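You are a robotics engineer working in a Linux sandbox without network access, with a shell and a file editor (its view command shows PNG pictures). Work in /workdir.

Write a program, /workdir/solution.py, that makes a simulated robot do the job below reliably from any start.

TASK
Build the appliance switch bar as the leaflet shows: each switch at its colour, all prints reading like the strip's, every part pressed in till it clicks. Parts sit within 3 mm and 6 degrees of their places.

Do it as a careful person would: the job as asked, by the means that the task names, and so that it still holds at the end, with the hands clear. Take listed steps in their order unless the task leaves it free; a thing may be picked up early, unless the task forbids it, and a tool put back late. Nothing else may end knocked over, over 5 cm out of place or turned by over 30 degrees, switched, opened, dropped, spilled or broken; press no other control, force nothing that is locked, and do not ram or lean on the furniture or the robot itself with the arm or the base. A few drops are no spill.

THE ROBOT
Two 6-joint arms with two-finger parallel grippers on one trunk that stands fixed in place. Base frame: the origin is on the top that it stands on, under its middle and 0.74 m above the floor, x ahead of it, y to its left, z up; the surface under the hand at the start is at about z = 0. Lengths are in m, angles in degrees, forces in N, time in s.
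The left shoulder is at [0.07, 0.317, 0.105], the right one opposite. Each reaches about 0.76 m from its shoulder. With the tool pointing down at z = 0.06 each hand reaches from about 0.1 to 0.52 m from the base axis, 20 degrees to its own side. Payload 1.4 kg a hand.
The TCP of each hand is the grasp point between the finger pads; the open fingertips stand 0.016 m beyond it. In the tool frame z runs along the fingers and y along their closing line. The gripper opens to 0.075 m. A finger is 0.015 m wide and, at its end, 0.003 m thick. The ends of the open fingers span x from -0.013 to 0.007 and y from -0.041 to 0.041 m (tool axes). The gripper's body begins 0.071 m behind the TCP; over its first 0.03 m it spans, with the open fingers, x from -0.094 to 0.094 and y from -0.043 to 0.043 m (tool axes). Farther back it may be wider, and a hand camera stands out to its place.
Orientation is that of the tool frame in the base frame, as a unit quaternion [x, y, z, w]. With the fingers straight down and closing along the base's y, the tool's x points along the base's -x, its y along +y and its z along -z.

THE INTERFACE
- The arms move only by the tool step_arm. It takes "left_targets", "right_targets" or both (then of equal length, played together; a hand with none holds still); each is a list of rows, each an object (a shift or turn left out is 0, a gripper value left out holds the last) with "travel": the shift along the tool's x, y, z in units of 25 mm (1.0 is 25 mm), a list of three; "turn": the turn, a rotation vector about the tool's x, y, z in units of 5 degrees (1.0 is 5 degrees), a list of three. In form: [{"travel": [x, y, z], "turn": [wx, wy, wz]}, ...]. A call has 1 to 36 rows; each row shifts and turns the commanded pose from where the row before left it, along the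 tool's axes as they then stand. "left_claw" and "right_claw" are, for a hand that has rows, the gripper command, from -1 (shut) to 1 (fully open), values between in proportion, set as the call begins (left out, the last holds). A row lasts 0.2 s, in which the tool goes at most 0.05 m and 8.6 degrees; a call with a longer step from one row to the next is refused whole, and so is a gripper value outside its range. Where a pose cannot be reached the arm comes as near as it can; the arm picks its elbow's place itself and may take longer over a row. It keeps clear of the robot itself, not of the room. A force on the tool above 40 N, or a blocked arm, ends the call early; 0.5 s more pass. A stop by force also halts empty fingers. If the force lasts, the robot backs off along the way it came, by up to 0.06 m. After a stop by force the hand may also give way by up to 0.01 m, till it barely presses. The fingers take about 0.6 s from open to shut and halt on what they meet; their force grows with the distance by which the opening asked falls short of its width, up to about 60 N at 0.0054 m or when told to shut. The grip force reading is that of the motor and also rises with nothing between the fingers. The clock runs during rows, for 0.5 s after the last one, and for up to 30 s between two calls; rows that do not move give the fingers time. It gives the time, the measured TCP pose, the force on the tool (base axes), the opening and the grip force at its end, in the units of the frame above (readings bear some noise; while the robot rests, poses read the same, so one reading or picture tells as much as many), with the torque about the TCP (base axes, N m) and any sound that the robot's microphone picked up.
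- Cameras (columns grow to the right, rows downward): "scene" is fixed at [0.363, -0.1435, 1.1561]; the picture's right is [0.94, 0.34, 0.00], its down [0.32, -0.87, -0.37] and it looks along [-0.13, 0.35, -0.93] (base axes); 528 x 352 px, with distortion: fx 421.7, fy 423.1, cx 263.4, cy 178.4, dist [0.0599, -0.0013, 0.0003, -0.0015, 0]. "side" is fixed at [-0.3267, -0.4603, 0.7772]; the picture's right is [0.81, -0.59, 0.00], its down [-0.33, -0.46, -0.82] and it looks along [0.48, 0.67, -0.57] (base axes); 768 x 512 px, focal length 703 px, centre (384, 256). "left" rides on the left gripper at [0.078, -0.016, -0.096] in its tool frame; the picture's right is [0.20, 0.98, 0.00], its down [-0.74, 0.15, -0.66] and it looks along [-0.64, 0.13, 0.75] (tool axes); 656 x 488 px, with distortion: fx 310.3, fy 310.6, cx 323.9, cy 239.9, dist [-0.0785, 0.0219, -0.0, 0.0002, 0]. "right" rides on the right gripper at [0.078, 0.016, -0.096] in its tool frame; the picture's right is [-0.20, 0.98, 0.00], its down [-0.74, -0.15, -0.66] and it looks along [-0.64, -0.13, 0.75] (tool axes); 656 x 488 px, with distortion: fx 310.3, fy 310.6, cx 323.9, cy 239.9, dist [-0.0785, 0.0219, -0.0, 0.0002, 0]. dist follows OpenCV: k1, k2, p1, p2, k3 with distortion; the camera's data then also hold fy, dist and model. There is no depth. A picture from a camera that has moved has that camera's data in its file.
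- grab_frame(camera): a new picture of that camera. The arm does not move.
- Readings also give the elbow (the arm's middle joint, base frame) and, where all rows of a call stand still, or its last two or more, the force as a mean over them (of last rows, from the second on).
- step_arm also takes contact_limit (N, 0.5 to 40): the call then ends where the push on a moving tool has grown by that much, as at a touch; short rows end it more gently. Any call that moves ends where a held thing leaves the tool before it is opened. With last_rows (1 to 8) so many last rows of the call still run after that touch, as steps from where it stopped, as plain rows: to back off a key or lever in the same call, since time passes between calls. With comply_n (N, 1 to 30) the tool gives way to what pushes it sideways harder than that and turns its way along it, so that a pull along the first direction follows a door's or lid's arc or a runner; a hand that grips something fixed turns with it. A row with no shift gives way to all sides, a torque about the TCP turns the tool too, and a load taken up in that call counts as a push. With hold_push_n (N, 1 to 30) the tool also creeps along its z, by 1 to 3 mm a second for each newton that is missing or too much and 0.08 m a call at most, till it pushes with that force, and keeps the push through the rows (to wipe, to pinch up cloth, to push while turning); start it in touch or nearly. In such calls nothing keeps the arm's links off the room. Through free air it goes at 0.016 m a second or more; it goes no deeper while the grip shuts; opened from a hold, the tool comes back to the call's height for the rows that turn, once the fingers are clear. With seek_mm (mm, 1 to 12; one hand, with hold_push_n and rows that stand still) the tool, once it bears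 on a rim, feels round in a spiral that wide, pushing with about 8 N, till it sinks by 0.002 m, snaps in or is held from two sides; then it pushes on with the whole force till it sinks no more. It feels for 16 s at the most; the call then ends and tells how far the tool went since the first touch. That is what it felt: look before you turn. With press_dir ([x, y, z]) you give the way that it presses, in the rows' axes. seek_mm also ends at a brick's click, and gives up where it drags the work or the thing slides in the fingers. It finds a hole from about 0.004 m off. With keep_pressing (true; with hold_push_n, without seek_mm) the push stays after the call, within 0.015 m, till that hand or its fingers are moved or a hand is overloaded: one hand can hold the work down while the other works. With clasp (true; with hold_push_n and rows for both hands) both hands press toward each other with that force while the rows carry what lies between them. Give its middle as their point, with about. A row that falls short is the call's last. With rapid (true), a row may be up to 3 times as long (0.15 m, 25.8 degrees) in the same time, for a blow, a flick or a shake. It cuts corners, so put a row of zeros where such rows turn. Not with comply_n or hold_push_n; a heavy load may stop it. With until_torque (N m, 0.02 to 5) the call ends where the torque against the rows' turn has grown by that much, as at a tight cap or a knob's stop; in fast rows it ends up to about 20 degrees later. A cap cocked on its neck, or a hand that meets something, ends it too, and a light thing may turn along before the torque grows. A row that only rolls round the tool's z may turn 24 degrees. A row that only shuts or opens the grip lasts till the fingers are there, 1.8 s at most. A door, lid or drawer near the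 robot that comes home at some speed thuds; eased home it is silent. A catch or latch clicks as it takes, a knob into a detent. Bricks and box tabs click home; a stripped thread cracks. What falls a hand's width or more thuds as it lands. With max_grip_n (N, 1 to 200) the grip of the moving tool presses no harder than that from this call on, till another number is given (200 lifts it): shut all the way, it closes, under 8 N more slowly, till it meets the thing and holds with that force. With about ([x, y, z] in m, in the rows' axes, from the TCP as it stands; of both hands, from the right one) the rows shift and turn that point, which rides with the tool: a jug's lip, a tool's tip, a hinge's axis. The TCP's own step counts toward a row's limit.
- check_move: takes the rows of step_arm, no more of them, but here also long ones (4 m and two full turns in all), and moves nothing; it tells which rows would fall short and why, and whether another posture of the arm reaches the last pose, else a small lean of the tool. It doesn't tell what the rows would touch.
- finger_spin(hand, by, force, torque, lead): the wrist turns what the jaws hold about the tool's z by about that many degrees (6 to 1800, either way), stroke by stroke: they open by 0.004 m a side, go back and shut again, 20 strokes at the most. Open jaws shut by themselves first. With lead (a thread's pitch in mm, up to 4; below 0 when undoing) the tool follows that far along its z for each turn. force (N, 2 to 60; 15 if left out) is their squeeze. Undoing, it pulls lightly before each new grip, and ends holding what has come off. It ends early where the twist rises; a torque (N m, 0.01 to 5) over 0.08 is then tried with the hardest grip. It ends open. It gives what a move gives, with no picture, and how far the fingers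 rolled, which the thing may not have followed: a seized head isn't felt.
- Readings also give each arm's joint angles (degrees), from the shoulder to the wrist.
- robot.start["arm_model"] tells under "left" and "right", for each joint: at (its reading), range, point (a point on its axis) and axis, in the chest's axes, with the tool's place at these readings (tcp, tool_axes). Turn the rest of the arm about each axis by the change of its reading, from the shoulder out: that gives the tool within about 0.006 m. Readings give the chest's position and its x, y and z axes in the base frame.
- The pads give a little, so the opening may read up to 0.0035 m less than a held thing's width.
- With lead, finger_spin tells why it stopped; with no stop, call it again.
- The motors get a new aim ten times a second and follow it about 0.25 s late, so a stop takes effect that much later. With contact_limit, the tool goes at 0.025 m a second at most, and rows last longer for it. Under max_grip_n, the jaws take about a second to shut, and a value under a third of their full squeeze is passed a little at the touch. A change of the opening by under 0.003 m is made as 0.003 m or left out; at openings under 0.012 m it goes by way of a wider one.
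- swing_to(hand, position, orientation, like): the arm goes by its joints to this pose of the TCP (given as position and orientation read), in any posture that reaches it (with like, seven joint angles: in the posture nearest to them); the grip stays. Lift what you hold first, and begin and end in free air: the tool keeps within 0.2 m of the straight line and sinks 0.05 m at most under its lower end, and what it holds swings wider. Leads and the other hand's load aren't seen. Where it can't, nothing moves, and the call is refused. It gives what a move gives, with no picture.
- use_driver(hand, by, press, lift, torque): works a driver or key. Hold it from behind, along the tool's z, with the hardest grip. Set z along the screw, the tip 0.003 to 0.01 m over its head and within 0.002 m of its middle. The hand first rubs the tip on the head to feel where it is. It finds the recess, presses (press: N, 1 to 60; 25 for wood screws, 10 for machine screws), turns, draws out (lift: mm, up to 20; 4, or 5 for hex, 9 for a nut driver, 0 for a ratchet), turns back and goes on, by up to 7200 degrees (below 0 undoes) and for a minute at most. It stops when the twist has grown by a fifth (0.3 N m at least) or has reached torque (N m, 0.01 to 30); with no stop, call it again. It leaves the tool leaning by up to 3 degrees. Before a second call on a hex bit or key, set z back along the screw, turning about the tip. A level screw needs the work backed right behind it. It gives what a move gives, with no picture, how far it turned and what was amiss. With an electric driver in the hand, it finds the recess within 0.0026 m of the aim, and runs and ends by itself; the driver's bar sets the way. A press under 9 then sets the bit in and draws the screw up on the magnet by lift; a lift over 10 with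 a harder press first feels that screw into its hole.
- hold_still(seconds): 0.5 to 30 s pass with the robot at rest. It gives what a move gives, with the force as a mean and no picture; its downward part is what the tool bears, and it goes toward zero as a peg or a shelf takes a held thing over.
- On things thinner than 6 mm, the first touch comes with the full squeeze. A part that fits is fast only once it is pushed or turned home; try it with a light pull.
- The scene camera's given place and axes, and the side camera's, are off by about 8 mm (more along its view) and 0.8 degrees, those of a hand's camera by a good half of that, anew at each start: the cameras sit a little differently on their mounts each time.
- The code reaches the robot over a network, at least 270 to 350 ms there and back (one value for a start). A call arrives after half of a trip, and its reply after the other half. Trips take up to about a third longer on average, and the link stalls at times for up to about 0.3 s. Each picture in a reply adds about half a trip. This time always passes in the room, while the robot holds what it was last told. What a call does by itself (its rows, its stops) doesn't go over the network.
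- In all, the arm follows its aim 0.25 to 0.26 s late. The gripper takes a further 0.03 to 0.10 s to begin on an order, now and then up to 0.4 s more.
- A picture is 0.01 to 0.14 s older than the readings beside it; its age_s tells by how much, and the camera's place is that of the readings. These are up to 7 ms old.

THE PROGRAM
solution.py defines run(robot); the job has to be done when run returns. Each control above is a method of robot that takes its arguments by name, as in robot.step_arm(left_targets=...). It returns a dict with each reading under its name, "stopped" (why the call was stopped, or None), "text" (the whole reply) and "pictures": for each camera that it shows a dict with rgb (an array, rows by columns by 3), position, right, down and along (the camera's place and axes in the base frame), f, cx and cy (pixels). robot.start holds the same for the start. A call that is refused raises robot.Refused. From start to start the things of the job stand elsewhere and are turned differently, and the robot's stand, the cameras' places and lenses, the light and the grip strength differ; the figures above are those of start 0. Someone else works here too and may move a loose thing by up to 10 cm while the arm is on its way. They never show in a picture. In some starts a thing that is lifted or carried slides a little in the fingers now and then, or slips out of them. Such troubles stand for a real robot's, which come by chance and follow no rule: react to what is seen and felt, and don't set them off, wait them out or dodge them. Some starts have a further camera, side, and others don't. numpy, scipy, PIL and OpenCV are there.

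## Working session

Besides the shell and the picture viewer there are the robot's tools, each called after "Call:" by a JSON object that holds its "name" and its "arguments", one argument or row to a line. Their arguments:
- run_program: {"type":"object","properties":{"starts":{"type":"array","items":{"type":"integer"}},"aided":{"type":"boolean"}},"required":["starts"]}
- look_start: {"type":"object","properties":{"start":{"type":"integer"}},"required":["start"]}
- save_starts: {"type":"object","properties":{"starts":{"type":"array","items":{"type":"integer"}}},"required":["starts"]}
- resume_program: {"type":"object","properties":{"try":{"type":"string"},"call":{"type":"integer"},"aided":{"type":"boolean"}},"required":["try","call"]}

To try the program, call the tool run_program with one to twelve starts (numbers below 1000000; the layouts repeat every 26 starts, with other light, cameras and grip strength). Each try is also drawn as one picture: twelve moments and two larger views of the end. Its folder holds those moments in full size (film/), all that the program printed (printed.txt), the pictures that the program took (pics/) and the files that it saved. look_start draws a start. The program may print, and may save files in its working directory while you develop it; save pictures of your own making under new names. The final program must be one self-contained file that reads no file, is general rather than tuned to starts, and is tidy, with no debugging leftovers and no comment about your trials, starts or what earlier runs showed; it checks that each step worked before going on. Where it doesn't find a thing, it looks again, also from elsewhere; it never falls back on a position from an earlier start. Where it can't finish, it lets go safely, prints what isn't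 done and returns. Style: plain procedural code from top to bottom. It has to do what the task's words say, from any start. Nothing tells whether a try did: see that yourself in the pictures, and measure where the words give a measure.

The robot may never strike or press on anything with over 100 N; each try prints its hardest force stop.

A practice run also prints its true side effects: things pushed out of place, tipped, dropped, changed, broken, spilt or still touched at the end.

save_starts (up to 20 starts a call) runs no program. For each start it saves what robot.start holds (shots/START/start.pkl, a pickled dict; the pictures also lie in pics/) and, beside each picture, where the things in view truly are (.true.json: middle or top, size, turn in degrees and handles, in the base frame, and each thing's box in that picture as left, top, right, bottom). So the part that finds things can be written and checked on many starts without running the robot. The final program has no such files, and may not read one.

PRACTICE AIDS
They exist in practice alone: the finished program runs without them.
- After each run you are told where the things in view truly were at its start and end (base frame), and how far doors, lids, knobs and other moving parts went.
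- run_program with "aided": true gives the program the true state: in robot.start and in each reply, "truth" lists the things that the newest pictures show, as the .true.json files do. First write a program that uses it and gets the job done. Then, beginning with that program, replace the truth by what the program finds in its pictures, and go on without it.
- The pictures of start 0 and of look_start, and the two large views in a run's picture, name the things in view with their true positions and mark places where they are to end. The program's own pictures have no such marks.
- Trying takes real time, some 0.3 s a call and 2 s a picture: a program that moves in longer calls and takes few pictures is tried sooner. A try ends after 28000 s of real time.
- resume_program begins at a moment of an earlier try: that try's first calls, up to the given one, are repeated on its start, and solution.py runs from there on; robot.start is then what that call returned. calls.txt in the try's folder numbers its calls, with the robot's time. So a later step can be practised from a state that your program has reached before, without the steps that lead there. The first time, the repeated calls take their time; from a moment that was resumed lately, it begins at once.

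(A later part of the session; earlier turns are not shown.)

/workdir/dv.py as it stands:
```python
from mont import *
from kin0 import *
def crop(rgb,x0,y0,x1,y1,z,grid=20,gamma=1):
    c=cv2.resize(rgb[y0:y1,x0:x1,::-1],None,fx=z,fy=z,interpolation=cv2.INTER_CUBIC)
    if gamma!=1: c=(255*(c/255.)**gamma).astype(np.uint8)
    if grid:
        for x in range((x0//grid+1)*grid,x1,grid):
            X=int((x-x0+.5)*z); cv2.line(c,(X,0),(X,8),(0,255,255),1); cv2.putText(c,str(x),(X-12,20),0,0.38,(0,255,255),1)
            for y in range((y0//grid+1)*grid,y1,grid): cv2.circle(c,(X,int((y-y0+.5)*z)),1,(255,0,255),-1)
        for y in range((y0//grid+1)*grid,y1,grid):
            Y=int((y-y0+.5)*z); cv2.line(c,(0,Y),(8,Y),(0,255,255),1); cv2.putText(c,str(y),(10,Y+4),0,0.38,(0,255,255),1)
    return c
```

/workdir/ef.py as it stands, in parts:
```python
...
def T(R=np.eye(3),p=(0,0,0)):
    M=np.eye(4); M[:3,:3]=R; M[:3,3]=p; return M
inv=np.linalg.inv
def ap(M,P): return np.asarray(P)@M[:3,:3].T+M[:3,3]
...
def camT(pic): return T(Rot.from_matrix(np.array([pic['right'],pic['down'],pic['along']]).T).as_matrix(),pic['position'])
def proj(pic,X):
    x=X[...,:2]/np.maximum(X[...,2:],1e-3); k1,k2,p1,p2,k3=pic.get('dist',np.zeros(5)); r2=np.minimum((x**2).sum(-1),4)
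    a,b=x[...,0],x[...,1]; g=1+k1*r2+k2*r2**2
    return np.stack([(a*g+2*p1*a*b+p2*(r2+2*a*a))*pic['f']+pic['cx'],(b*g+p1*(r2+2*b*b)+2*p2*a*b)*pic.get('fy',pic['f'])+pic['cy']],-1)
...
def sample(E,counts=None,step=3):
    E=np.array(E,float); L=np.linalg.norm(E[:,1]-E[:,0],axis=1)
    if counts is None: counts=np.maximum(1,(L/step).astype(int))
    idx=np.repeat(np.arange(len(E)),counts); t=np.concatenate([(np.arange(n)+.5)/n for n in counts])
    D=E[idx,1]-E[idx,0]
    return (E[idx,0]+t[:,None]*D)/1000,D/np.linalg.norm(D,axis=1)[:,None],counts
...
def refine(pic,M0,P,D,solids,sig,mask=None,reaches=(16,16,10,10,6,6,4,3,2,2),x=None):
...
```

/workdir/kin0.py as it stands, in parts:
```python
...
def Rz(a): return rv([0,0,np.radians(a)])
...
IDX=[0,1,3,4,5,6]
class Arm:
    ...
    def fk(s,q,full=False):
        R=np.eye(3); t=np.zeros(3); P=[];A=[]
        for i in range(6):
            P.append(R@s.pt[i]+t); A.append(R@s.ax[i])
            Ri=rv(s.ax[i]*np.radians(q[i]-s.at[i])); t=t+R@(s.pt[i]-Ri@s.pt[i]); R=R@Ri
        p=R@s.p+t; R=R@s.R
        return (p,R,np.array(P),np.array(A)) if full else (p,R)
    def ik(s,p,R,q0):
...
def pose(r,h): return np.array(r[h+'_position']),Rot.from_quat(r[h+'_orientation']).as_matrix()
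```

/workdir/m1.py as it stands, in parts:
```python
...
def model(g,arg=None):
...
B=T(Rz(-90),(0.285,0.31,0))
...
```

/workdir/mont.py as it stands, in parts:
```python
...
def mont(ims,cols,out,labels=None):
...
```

View /workdir/v/a.png

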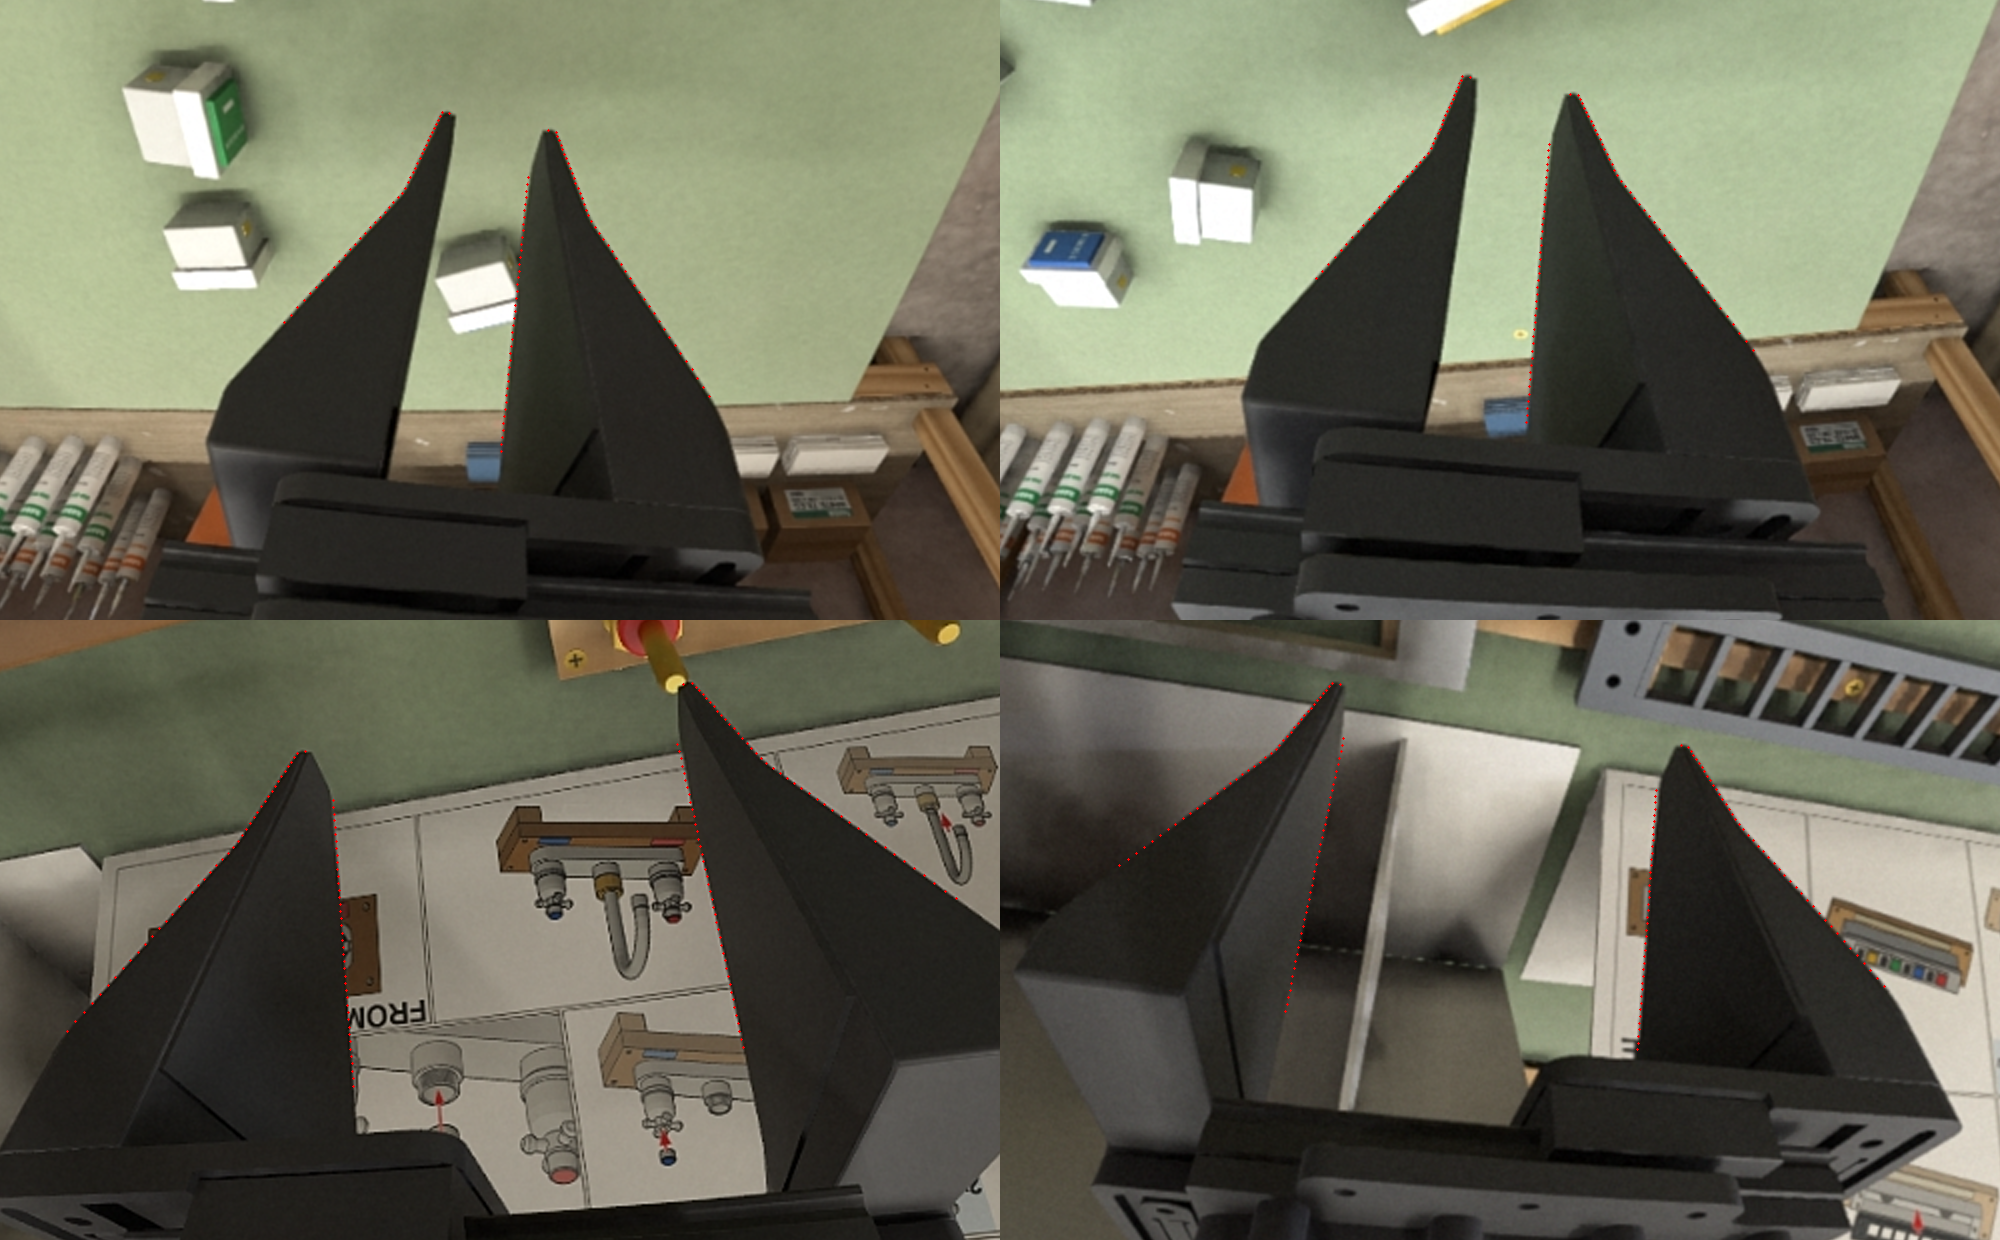

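```bash
cd /workdir; cat > m4.py <<'E'
from ef import *
import m1
FP,FM=pickle.load(open('fing.pkl','rb'))
p=dict(m1.P0); p.update({'bl': 159.84, 'bv0': -54.86, 'bv1': 54.84, 'bz': 18.01, 'L': 127.9, 'W': 25.78, 'H': 47.84, 'su0': -110.15, 'su1': 110.2, 'sv0': -52.08, 'sv1': -31.81, 'hu': 60.0, 'hr': 10.01, 'fz': 21.79, 'iu': 109.03, 'iw': 23.22, 'pv0': -40.01, 'pv1': -33.33, 'pw': 11.14, 'pitch': 26.02, 'gx': -155.02, 'gy': 134.94, 'gL': 129.0, 'gW': 27.06, 'gH': 21.0, 'gT': 8.53, 'sw': 10.91, 'sl': 16.97, 'gp': 26.02, 'gu': 117.05, 'gv': 11.99, 'gr': 2.7, 'gyaw': -0.01, 'bz0': -0.1})
E,S=m1.model(NS(**p)); P,D,_=sample(E,step=4)
def fmask(pic,M,w=74.9):
    m=np.zeros(pic['rgb'].shape[:2],np.uint8)
    for sg in (-1,1):
        V=np.array([(8,0,16.5),(8,3.3,16.5),(-5.5,-.5,15.5),(8.5,8.5,-12),(8.5,24,-47),(9,26,-62),(-72,0,-62),(8,0,-62)]); V[:,1]=sg*(V[:,1]+w/2)
        for ix in ([0,1,2,3,6,7],[3,4,5,6,7]): cv2.fillConvexPoly(m,cv2.convexHull(proj(pic,ap(M,V[ix]/1000)).astype(np.int32)),1)
    V=np.array([(x,y,z) for x in (12,-90) for y in (-65,65) for z in (-60,-90)]); cv2.fillConvexPoly(m,cv2.convexHull(proj(pic,ap(M,V/1000)).astype(np.int32)),1)
    return cv2.dilate(m,np.ones((7,7)))
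if __name__=='__main__':
  rng=np.random.default_rng(0); out={}
  for gi,(s,run) in enumerate(((0,'005'),(1,'006'),(2,'006'),(20,'006'),(24,'006'))):
    st,log=pickle.load(open(f'runs/{run}_start{s}/log.pkl','rb')); arm=Arm(st,'left'); last=np.zeros(6); out[s]=[]
    print('start',s)
    for l in log:
        tag,r,g=l[:3]
        if r['stopped']: break
        if tag not in('box','box2','hyst','grid'): continue
        pic=g['pictures']['left']; mask=fmask(pic,FM[gi]); q=np.array(r['left_joint angles'])[IDX]
        pp,RR=pose(r,'left'); qq,_=arm.ik(pp,RR,q)
        best=(None,0)
        for k in range(25):
            qt=qq+last+(rng.normal(size=6)*[1,1,1,2,2,2]*(0.3 if len(out[s]) else 1) if k else 0); a,b=arm.fk(qt)
            M,sc=refine(pic,FM[gi]@inv(T(b,a))@m1.B,P,D,S,[10]*3+[3]*3,mask)
            if sc>best[1]: best=(M,sc)
            if sc>0.75: break
        if best[1]<0.7: print('fail',best[1]); continue
        Tt=m1.B@inv(best[0])@FM[gi]; qt,_=arm.ik(Tt[:3,3],Tt[:3,:3],qq); last=qt-qq
        out[s].append((q,qq,qt,T(RR,pp),Tt))
        print(tag,k,round(best[1],2),q.round(0),'fk',(qq-q).round(1),'dq',last.round(2),'dp',((Tt[:3,3]-pp)*1000).round(1))
  pickle.dump(out,open('cal.pkl','wb'))
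E
export OMP_NUM_THREADS=1; time python3 m4.py > m4.txt; sed 's/ fk \[[^]]*\]//' m4.txt | awk 'NR<=20 || (NR>=38 && NR<=58) || (NR>=80)' | cut -c1-150; grep -o 'fk \[[^]]*\]' m4.txt | sort | uniq -c | sort -rn | head -5
```

```text
start 0
hyst 0 0.95 [-12.  -9. 121.  68.  90.  78.] dq [-0.68  0.01  0.11 -0.12 -0.43  0.1 ] dp [ 0.3  1.4 -0.2]
hyst 0 0.94 [-13.  -9. 121.  68.  90.  76.] dq [-0.37 -0.    0.1  -0.1  -0.35  0.14] dp [ 0.3  0.4 -0.1]
hyst 0 0.94 [-14. -11. 122.  68.  90.  76.] dq [-0.34  0.03  0.1  -0.13 -0.4   0.11] dp [ 0.3  0.1 -0.3]
hyst 0 0.95 [-14. -10. 122.  68.  90.  76.] dq [-0.53 -0.01  0.13 -0.14 -0.43  0.06] dp [ 0.2  0.8 -0.2]
hyst 0 0.95 [-14. -10. 123.  66.  90.  76.] dq [-0.61 -0.02  0.06 -0.04 -0.41  0.03] dp [0.1 1.2 0.1]
hyst 0 0.94 [-14. -10. 122.  68.  90.  76.] dq [-0.59 -0.04  0.14 -0.2  -0.48  0.05] dp [ 0.4  0.9 -0.1]
box 0 0.88 [14. 14. 99. 81. 86. 14.] dq [-0.38  0.36 -0.39 -0.25 -0.11  0.21] dp [ 3.1  0.4 -0.7]
box 0 0.91 [ 20. -11. 120.  58.  95.  19.] dq [-0.69  0.17  0.04 -0.09 -0.51 -0.07] dp [ 0.6  1.3 -0.8]
box 0 0.86 [  2. -10. 121.  68.  80.  86.] dq [-0.51 -0.09  0.25 -0.06  0.03  0.22] dp [-0.   2.1 -0.8]
box 0 0.92 [ 34.   2. 111.  73.  97. -50.] dq [-0.34  0.07  0.1  -0.33 -0.6   0.26] dp [ 0.  -0.5 -1.5]
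box 0 0.97 [  1.  12. 106.  80.  73.  42.] dq [-0.43  0.2  -0.18 -0.42 -0.04  0.16] dp [ 3.   1.4 -0.9]
box 0 0.92 [-12.  -0. 124.  68.  57.  69.] dq [-0.66  0.19  0.18 -0.43 -0.22  0.1 ] dp [ 1.7  2.2 -1.1]
box 0 0.94 [ 42.  18. 103.  85. 112. -37.] dq [-0.26  0.29  0.02 -0.46 -0.42  0.53] dp [ 0.  -0.5 -2.7]
box 0 0.9 [ -2.  13. 102.  82.  91.  -2.] dq [-0.46  0.44 -0.48 -0.26 -0.47  0.29] dp [ 3.1  0.2 -0.9]
box 0 0.91 [ -2. -15. 122.  58.  90.  -2.] dq [-0.26  0.06  0.09 -0.2  -0.52  0.3 ] dp [ 0.5 -0.7 -0.6]
box 0 0.9 [-20.  -6. 118.  71.  82.  64.] dq [-0.37  0.08 -0.   -0.24 -0.32  0.24] dp [ 1.3  0.9 -0.1]
box 0 0.95 [ 15.  -6. 118.  71.  98. -69.] dq [-0.23  0.14  0.1  -0.23 -0.77  0.57] dp [-0.6 -1.3 -1.8]
box 0 0.96 [-16.  15. 102.  85.  79.  26.] dq [-0.35  0.26 -0.32 -0.23 -0.66  0.26] dp [ 2.9  0.1 -0.1]
box 0 0.92 [ 12.  15. 102.  84. 103. -29.] dq [-0.22  0.45 -0.42 -0.26 -0.68  0.36] dp [ 1.9 -1.7 -1.8]
start 1
box 0 0.91 [14. 14. 99. 81. 86. 14.] dq [-0.94  2.49 -2.62  2.29 -0.47 -0.64] dp [3.8 2.2 1.6]
box 0 0.89 [ 18.  -7. 116.  62.  93.  18.] dq [-1.28  2.38 -1.35  1.61 -0.88 -1.15] dp [ 0.2  3.6 -2.8]
box 0 0.91 [  2.  -9. 121.  68.  80.  87.] dq [-0.49  2.29 -1.28  1.4  -0.35 -0.34] dp [ 0.5  1.  -2.2]
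box 0 0.95 [ 34.   2. 111.  73.  97. -50.] dq [-1.53  2.03 -1.45  1.59 -0.72 -1.33] dp [ 2.1  4.2 -1.6]
box 0 0.96 [-12.  -0. 124.  69.  58.  68.] dq [ 0.19  2.28 -1.35  0.92 -0.73  0.66] dp [ 4.1 -1.5 -0.5]
box 2 0.98 [ 42.  19. 103.  85. 112. -37.] dq [-1.67  2.18 -2.    1.99 -0.14 -0.99] dp [4.6 4.6 0.7]
box 4 0.91 [ -2.  13. 102.  82.  91.  -2.] dq [-0.29  2.61 -2.66  2.24 -0.95 -0.27] dp [ 3.4 -1.3  1.6]
box 0 0.87 [ -2. -10. 118.  62.  90.  -2.] dq [ 0.    2.51 -1.51  1.53 -0.82 -0.  ] dp [ 0.4 -2.4 -2.2]
box 0 0.87 [-20.  -6. 118.  71.  81.  64.] dq [ 0.55  1.98 -1.31  1.34 -0.81  0.6 ] dp [ 1.9 -4.   0.1]
box 0 0.95 [ 15.  -6. 118.  71.  99. -69.] dq [-0.81  2.46 -1.44  1.39 -0.97 -0.48] dp [ 0.3  0.3 -3.1]
box 0 0.86 [-31.   9. 115.  78.  63.  48.] dq [ 0.8   2.02 -1.67  1.48 -1.46  0.72] dp [ 5.8 -4.   2.9]
box 2 0.75 [ 28.   7. 117.  77. 118. -52.] dq [ 2.72  5.03 -4.69  3.65 -2.17  3.17] dp [  2.4 -19.1  -1.5]
box 24 0.72 [-18.  15.  98.  81.  95. -18.] dq [ 3.33  1.43 -1.45  2.36 -2.39  3.31] dp [  4.2 -22.9   1.6]
fail 0.5884907709011944
fail 0.6141868512110726
fail 0.6701708278580815
box 6 0.85 [-45.  22.  99.  87.  69.  34.] dq [ 0.98  1.84 -1.86  0.78 -1.77  0.65] dp [ 7.5 -4.9  3.8]
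fail 0.6537313432835821
box2 0 0.96 [-22.  35.  71.  74.  90. -23.] dq [ 0.21  3.   -4.62  4.01 -1.29  0.36] dp [ 3.2 -4.6  0.4]
box2 0 0.93 [-37.  43.  59.  84.  83.  47.] dq [ 0.27  2.94 -4.47  3.93 -1.37  0.56] dp [ 3.6 -4.8  0.9]
start 20
box 0 0.91 [14. 14. 99. 81. 86. 14.] dq [-0.07  2.33 -2.67  2.1   0.12 -1.82] dp [3.9 1.1 1.8]
box 0 0.9 [ 19.  -7. 116.  62.  93.  18.] dq [-0.37  2.09 -1.68  1.69  0.03 -2.08] dp [ 1.   3.  -0.5]
box 0 0.87 [  2.  -9. 120.  69.  80.  87.] dq [ 0.32  1.65 -1.33  1.56  0.45 -1.4 ] dp [-1.7  0.1 -0.6]
box 0 0.93 [ 34.   2. 111.  73.  97. -50.] dq [-0.56  1.82 -1.74  1.53 -0.18 -2.18] dp [3.7 0.9 0.6]
box 0 0.94 [-12.  -1. 124.  69.  57.  69.] dq [ 0.59  1.57 -1.32  0.8  -0.01 -0.98] dp [ 1.9 -1.5  0. ]
box 0 0.97 [ 42.  19. 103.  85. 112. -36.] dq [-0.59  2.39 -2.29  2.13  0.22 -2.3 ] dp [5.6 0.5 1.3]
box 0 0.91 [ -2.  13. 102.  82.  91.  -2.] dq [ 0.38  1.99 -2.28  1.79 -0.19 -1.55] dp [ 3.5 -0.7  2. ]
box 0 0.9 [ -2. -10. 118.  62.  90.  -2.] dq [ 0.69  1.91 -1.51  1.56 -0.02 -1.37] dp [ 0.3 -1.7 -0.1]
box 0 0.89 [-20.  -6. 118.  72.  81.  64.] dq [ 0.95  1.53 -1.32  1.34  0.03 -0.98] dp [-0.  -3.2  0.7]
box 0 0.94 [ 15.  -6. 118.  71.  99. -69.] dq [ 0.16  2.05 -1.57  1.51 -0.3  -1.5 ] dp [ 2.  -1.6 -0.4]
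box 0 0.86 [-31.   9. 115.  78.  63.  48.] dq [ 1.    1.4  -1.36  1.07 -0.55 -0.86] dp [ 2.9 -3.3  1.8]
box 0 0.94 [ 27.   7. 117.  77. 118. -52.] dq [-0.26  2.22 -2.    1.59 -0.12 -1.91] dp [ 4.9 -0.9  0.6]
box 0 0.94 [-18.  15.  98.  81.  95. -18.] dq [ 0.72  1.81 -2.25  2.04 -0.6  -1.2 ] dp [ 3.8 -2.9  2.2]
box 3 0.91 [-23.  -5. 114.  62.  86. -22.] dq [ 1.03  1.64 -1.42  1.74 -0.42 -0.72] dp [ 1.4 -4.9 -0.1]
box 0 0.9 [-37.   5. 108.  74.  83.  47.] dq [ 1.07  1.23 -1.16  1.54 -0.36 -0.87] dp [ 1.1 -5.3  1.2]
box 0 0.91 [ -7.  -9. 120.  68. 100. -92.] dq [ 0.93  1.76 -1.39  1.9  -0.59 -0.61] dp [ 0.9 -5.3 -1.1]
box 3 0.85 [-45.  22.  99.  87.  69.  34.] dq [ 0.97  1.73 -1.82  1.23 -0.86 -1.05] dp [ 4.3 -3.3  2.6]
box 2 0.95 [  7.  -2. 126.  65. 123. -74.] dq [ 0.43  2.41 -1.92  1.93 -0.38 -0.98] dp [ 3.8 -2.7 -0.8]
box2 1 0.93 [-22.  35.  71.  74.  90. -22.] dq [ 0.48  1.79 -2.8   2.74 -0.46 -1.31] dp [ 1.5 -3.3  0.8]
box2 0 0.87 [-37.  44.  59.  84.  83.  47.] dq [ 0.55  1.87 -3.1   2.93 -0.33 -1.28] dp [ 0.8 -4.5  1.4]
start 24
box 8 0.92 [14. 14. 99. 81. 86. 14.] dq [-1.28  4.47 -4.86  5.37  0.63  1.52] dp [3.1 5.4 5. ]
box 4 0.91 [ 19.  -7. 116.  62.  93.  18.] dq [-2.22  4.   -2.88  3.36 -0.21  0.75] dp [ 1.6  7.8 -2.2]
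box 0 0.92 [  2.  -9. 121.  68.  80.  87.] dq [-0.98  4.33 -2.88  3.33  0.4   1.83] dp [ 2.4  4.8 -3.5]
box 0 0.95 [ 34.   2. 111.  73.  97. -50.] dq [-2.5   3.26 -3.03  3.7   0.41  0.29] dp [ 2.9 11.   2.6]
fail 0.696165191740413
box 0 0.98 [ 42.  19. 103.  85. 112. -36.] dq [-2.37  2.74 -3.43  2.74  1.49  0.27] dp [8.6 9.1 7.9]
fail 0.6630695443645084
fail 0.47283126787416585
fail 0.49508196721311476
box 15 0.98 [ 15.  -6. 118.  72.  99. -69.] dq [-1.56  3.94 -2.96  3.06 -0.05  1.09] dp [ 0.   5.4 -0.2]
fail 0.6982248520710059
box 0 0.99 [ 27.   7. 117.  77. 118. -52.] dq [-2.13  3.4  -3.38  3.02  0.76  0.41] dp [5.9 6.8 4.4]
box 24 0.74 [-18.  15.  98.  81.  95. -18.] dq [-3.09  6.07 -7.01  5.21  0.28 -0.23] dp [ 4.4 16.5  3.5]
fail 0.4306930693069307
fail 0.6418786692759295
fail 0.45795454545454545
fail 0.5898305084745763
box 11 0.99 [  7.  -2. 126.  66. 123. -74.] dq [-0.8   4.19 -3.02  2.57 -0.09  1.71] dp [ 2.8  2.1 -1.7]
fail 0.6054421768707483
fail 0.5721271393643031
      2 fk [-0.1 -0.1  0.  -0.  -0.  -0. ]
      2 fk [ 0.  -0.1  0.  -0.   0.1  0.1]
      2 fk [ 0.   0.1 -0.   0.1 -0.  -0. ]
      1 fk [0.1 0.1 0.  0.  0.  0.1]
      1 fk [0.  0.1 0.  0.1 0.  0. ]
real	0m38.661s
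user	0m38.423s
sys	0m0.224s
```

```bash
cd /workdir; cat > m5.py <<'E'
from ef import *
np.set_printoptions(suppress=True,linewidth=200)
out=pickle.load(open('cal.pkl','rb'))
for s in (1,2,20,24):
    print(s)
    for q,qq,qt,Tr,Tt in out[s]:
        w=np.degrees(Rot.from_matrix(Tt[:3,:3]@Tr[:3,:3].T).as_rotvec()); dp=(Tt[:3,3]-Tr[:3,3])*1000
        if abs(dp).max()>15: continue
        A=Rz(-q[0])
        print(q.round(0),'base',w.round(1),dp.round(1),'arm',(w@A).round(1),(dp@A).round(1),'tool',(w@Tr[:3,:3]).round(1))
E
python3 m5.py | awk 'NR<=10 || NR>=32'
```

```text
1
[14. 14. 99. 81. 86. 14.] base [-0.1  2.2  0.4] [3.8 2.2 1.6] arm [-0.6  2.1  0.4] [3.1 3.  1.6] tool [ 0.2  2.2 -0.4]
[ 18.  -7. 116.  62.  93.  18.] base [0.1 2.8 0. ] [ 0.2  3.6 -2.8] arm [-0.8  2.7  0. ] [-0.9  3.5 -2.8] tool [-0.1  2.8 -0. ]
[  2.  -9. 121.  68.  80.  87.] base [-0.3  2.4  0.2] [ 0.5  1.  -2.2] arm [-0.4  2.4  0.2] [ 0.5  1.  -2.2] tool [-2.3  0.5 -0.6]
[ 34.   2. 111.  73.  97. -50.] base [0.5 2.4 0.3] [ 2.1  4.2 -1.6] arm [-0.9  2.3  0.3] [-0.5  4.6 -1.6] tool [2.4 0.8 0.1]
[-12.  -0. 124.  69.  58.  68.] base [-1.   2.   0.5] [ 4.1 -1.5 -0.5] arm [-0.6  2.2  0.5] [ 3.7 -2.3 -0.5] tool [-1.3  1.2 -1.5]
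[ 42.  19. 103.  85. 112. -37.] base [1.3 2.3 0.9] [4.6 4.6 0.7] arm [-0.6  2.5  0.9] [0.3 6.5 0.7] tool [2.3 1.5 0.4]
[ -2.  13. 102.  82.  91.  -2.] base [-1.1  2.2  0.3] [ 3.4 -1.3  1.6] arm [-1.   2.2  0.3] [ 3.4 -1.4  1.6] tool [1.1 2.2 0. ]
[ -2. -10. 118.  62.  90.  -2.] base [-0.9  2.5 -0.1] [ 0.4 -2.4 -2.2] arm [-0.8  2.5 -0.1] [ 0.3 -2.4 -2.2] tool [ 0.9  2.5 -0. ]
[-20.  -6. 118.  71.  81.  64.] base [-1.4  1.7  0.1] [ 1.9 -4.   0.1] arm [-0.7  2.1  0.1] [ 0.4 -4.4  0.1] tool [-1.5  1.6 -0.4]
[ -7.  -9. 121.  68. 100. -92.] base [ 0.7  0.6 -1.8] [ 0.3 -2.4  0.6] arm [ 0.8  0.5 -1.8] [ 0.  -2.4  0.6] tool [0.2 0.8 1.8]
[-45.  22.  99.  87.  69.  34.] base [ 0.3 -0.8 -2.6] [-2.1 -0.2 -3.5] arm [-0.3 -0.8 -2.6] [-1.6  1.3 -3.5] tool [-0.9 -0.3  2.6]
[  7.  -2. 125.  66. 123. -74.] base [ 1.   0.6 -1.8] [ 2.1 -2.4  0.7] arm [ 0.9  0.8 -1.8] [ 2.3 -2.1  0.7] tool [-0.6  1.1  1.8]
[-22.  35.  71.  74.  90. -22.] base [ 0.5  0.1 -2. ] [2.8 0.3 0.4] arm [ 0.5 -0.1 -2. ] [ 2.7 -0.8  0.4] tool [-0.5  0.1  2. ]
[-37.  44.  59.  84.  83.  47.] base [ 0.3  0.1 -2.1] [-1.7  0.3 -2.5] arm [ 0.3 -0.1 -2.1] [-1.2  1.2 -2.5] tool [-0.5 -0.3  2. ]
20
[14. 14. 99. 81. 86. 14.] base [ 0.1  1.7 -1.7] [3.9 1.1 1.8] arm [-0.3  1.6 -1.7] [3.5 2.  1.8] tool [-0.5  1.7  1.6]
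[ 19.  -7. 116.  62.  93.  18.] base [ 1.   2.  -1.7] [ 1.   3.  -0.5] arm [ 0.3  2.2 -1.7] [ 0.   3.1 -0.5] tool [-0.7  2.   1.8]
[  2.  -9. 120.  69.  80.  87.] base [ 0.5  1.6 -1.7] [-1.7  0.1 -0.6] arm [ 0.4  1.6 -1.7] [-1.7  0.  -0.6] tool [-1.9 -0.3  1.4]
[ 34.   2. 111.  73.  97. -50.] base [ 0.7  1.8 -1.6] [3.7 0.9 0.6] arm [-0.5  1.9 -1.6] [2.6 2.8 0.6] tool [1.5 0.8 1.8]
[-12.  -1. 124.  69.  57.  69.] base [-0.3  0.5 -1.4] [ 1.9 -1.5  0. ] arm [-0.2  0.5 -1.4] [ 1.5 -1.9  0. ] tool [-1.2  0.3  0.9]
[ 42.  19. 103.  85. 112. -36.] base [ 1.5  2.9 -1.4] [5.6 0.5 1.3] arm [-0.8  3.1 -1.4] [3.8 4.1 1.3] tool [1.4 1.8 2.7]
[ -2.  13. 102.  82.  91.  -2.] base [-0.7  1.5 -1.8] [ 3.5 -0.7  2. ] arm [-0.6  1.5 -1.8] [ 3.5 -0.8  2. ] tool [0.2 1.5 1.9]
[ -2. -10. 118.  62.  90.  -2.] base [ 0.1  2.  -2. ] [ 0.3 -1.7 -0.1] arm [ 0.2  2.  -2. ] [ 0.2 -1.7 -0.1] tool [0.2 2.  2. ]
[-20.  -6. 118.  72.  81.  64.] base [-0.5  1.3 -1.9] [-0.  -3.2  0.7] arm [-0.   1.4 -1.9] [-1.1 -3.   0.7] tool [-1.6  0.6  1.7]
[ 15.  -6. 118.  71.  99. -69.] base [ 0.2  2.3 -1.6] [ 2.  -1.6 -0.4] arm [-0.4  2.2 -1.6] [ 2.3 -1.  -0.4] tool [1.9 0.4 2. ]
[-31.   9. 115.  78.  63.  48.] base [-1.1  0.2 -1.5] [ 2.9 -3.3  1.8] arm [-0.8  0.7 -1.5] [ 0.8 -4.3  1.8] tool [-0.9  1.1  1.2]
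[ 27.   7. 117.  77. 118. -52.] base [ 0.6  2.8 -1.3] [ 4.9 -0.9  0.6] arm [-0.7  2.7 -1.3] [4.8 1.4 0.6] tool [1.5 0.9 2.6]
[-18.  15.  98.  81.  95. -18.] base [-1.4  1.4 -1.7] [ 3.8 -2.9  2.2] arm [-0.9  1.7 -1.7] [ 2.7 -3.9  2.2] tool [0.9 1.3 2. ]
[-23.  -5. 114.  62.  86. -22.] base [-1.   1.6 -1.8] [ 1.4 -4.9 -0.1] arm [-0.3  1.9 -1.8] [-0.6 -5.1 -0.1] tool [1.3 1.6 1.6]
[-37.   5. 108.  74.  83.  47.] base [-1.3  0.9 -1.9] [ 1.1 -5.3  1.2] arm [-0.5  1.5 -1.9] [-2.3 -4.9  1.2] tool [-1.1  1.4  1.7]
[ -7.  -9. 120.  68. 100. -92.] base [-0.9  2.3 -1.5] [ 0.9 -5.3 -1.1] arm [-0.6  2.4 -1.5] [ 0.2 -5.4 -1.1] tool [ 2.1 -0.6  1.9]
[-45.  22.  99.  87.  69.  34.] base [-1.8  0.1 -1.4] [ 4.3 -3.3  2.6] arm [-1.2  1.4 -1.4] [ 0.7 -5.4  2.6] tool [-0.7  1.8  1.2]
[  7.  -2. 126.  65. 123. -74.] base [-0.1  3.  -1.2] [ 3.8 -2.7 -0.8] arm [-0.5  3.  -1.2] [ 4.1 -2.2 -0.8] tool [1.8 0.2 2.7]
[-22.  35.  71.  74.  90. -22.] base [-1.1  1.4 -1.8] [ 1.5 -3.3  0.8] arm [-0.5  1.7 -1.8] [ 0.1 -3.6  0.8] tool [1.1 1.4 1.8]
[-37.  44.  59.  84.  83.  47.] base [-1.3  0.9 -1.8] [ 0.8 -4.5  1.4] arm [-0.5  1.5 -1.8] [-2.  -4.1  1.4] tool [-1.1  1.4  1.6]
24
[14. 14. 99. 81. 86. 14.] base [2.2 4.7 2.6] [3.1 5.4 5. ] arm [1.  5.1 2.6] [1.7 6.  5. ] tool [-1.5  4.7 -3. ]
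[ 19.  -7. 116.  62.  93.  18.] base [1.  4.3 2.9] [ 1.6  7.8 -2.2] arm [-0.4  4.4  2.9] [-1.   7.9 -2.2] tool [-1.5  4.3 -2.7]
[  2.  -9. 121.  68.  80.  87.] base [0.6 5.1 2.8] [ 2.4  4.8 -3.5] arm [0.4 5.1 2.8] [ 2.2  4.9 -3.5] tool [-4.6 -0.2 -3.6]
[ 34.   2. 111.  73.  97. -50.] base [2.5 3.1 2.7] [ 2.9 11.   2.6] arm [0.4 3.9 2.7] [-3.6 10.8  2.6] tool [ 3.2  2.8 -2.2]
[ 42.  19. 103.  85. 112. -36.] base [3.  1.4 1.9] [8.6 9.1 7.9] arm [1.4 3.  1.9] [ 0.3 12.5  7.9] tool [ 1.9  3.2 -1. ]
[ 15.  -6. 118.  72.  99. -69.] base [1.  3.7 2.6] [ 0.   5.4 -0.2] arm [0.  3.9 2.6] [-1.4  5.3 -0.2] tool [ 4.   1.4 -2. ]
[ 27.   7. 117.  77. 118. -52.] base [2.  2.2 2.2] [5.9 6.8 4.4] arm [0.8 2.9 2.2] [2.1 8.8 4.4] tool [ 2.9  2.2 -0.7]
[  7.  -2. 126.  66. 123. -74.] base [0.5 2.7 2.2] [ 2.8  2.1 -1.7] arm [0.2 2.8 2.2] [ 2.5  2.4 -1.7] tool [ 3.5  0.8 -0.3]
```

```bash
cd /workdir; cat > m6.py <<'E'
from ef import *
ims=[];lab=[]
for s in (1,2,20,24):
    st,log=pickle.load(open(f'runs/006_start{s}/log.pkl','rb'))
    for k,(tag,r,g,t) in enumerate(log):
        if tag!='mod' or r['stopped']: continue
        pic=g['pictures']['left']; u=proj(pic,ap(inv(camT(pic)),np.array(t['centre']))).astype(int)
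        im=cv2.copyMakeBorder(pic['rgb'][:,:,::-1],100,100,100,100,0)[u[1]+35:u[1]+165,u[0]+35:u[0]+165]
        ims.append(cv2.resize(im,(240,240),interpolation=cv2.INTER_CUBIC)); lab.append(f"{s}:{k} {t['name'][:4]} {t['yaw']:.0f}")
mont(ims[:64],8,'v/a.png',lab); print(len(ims))
E
python3 m6.py
```

```text
77
```

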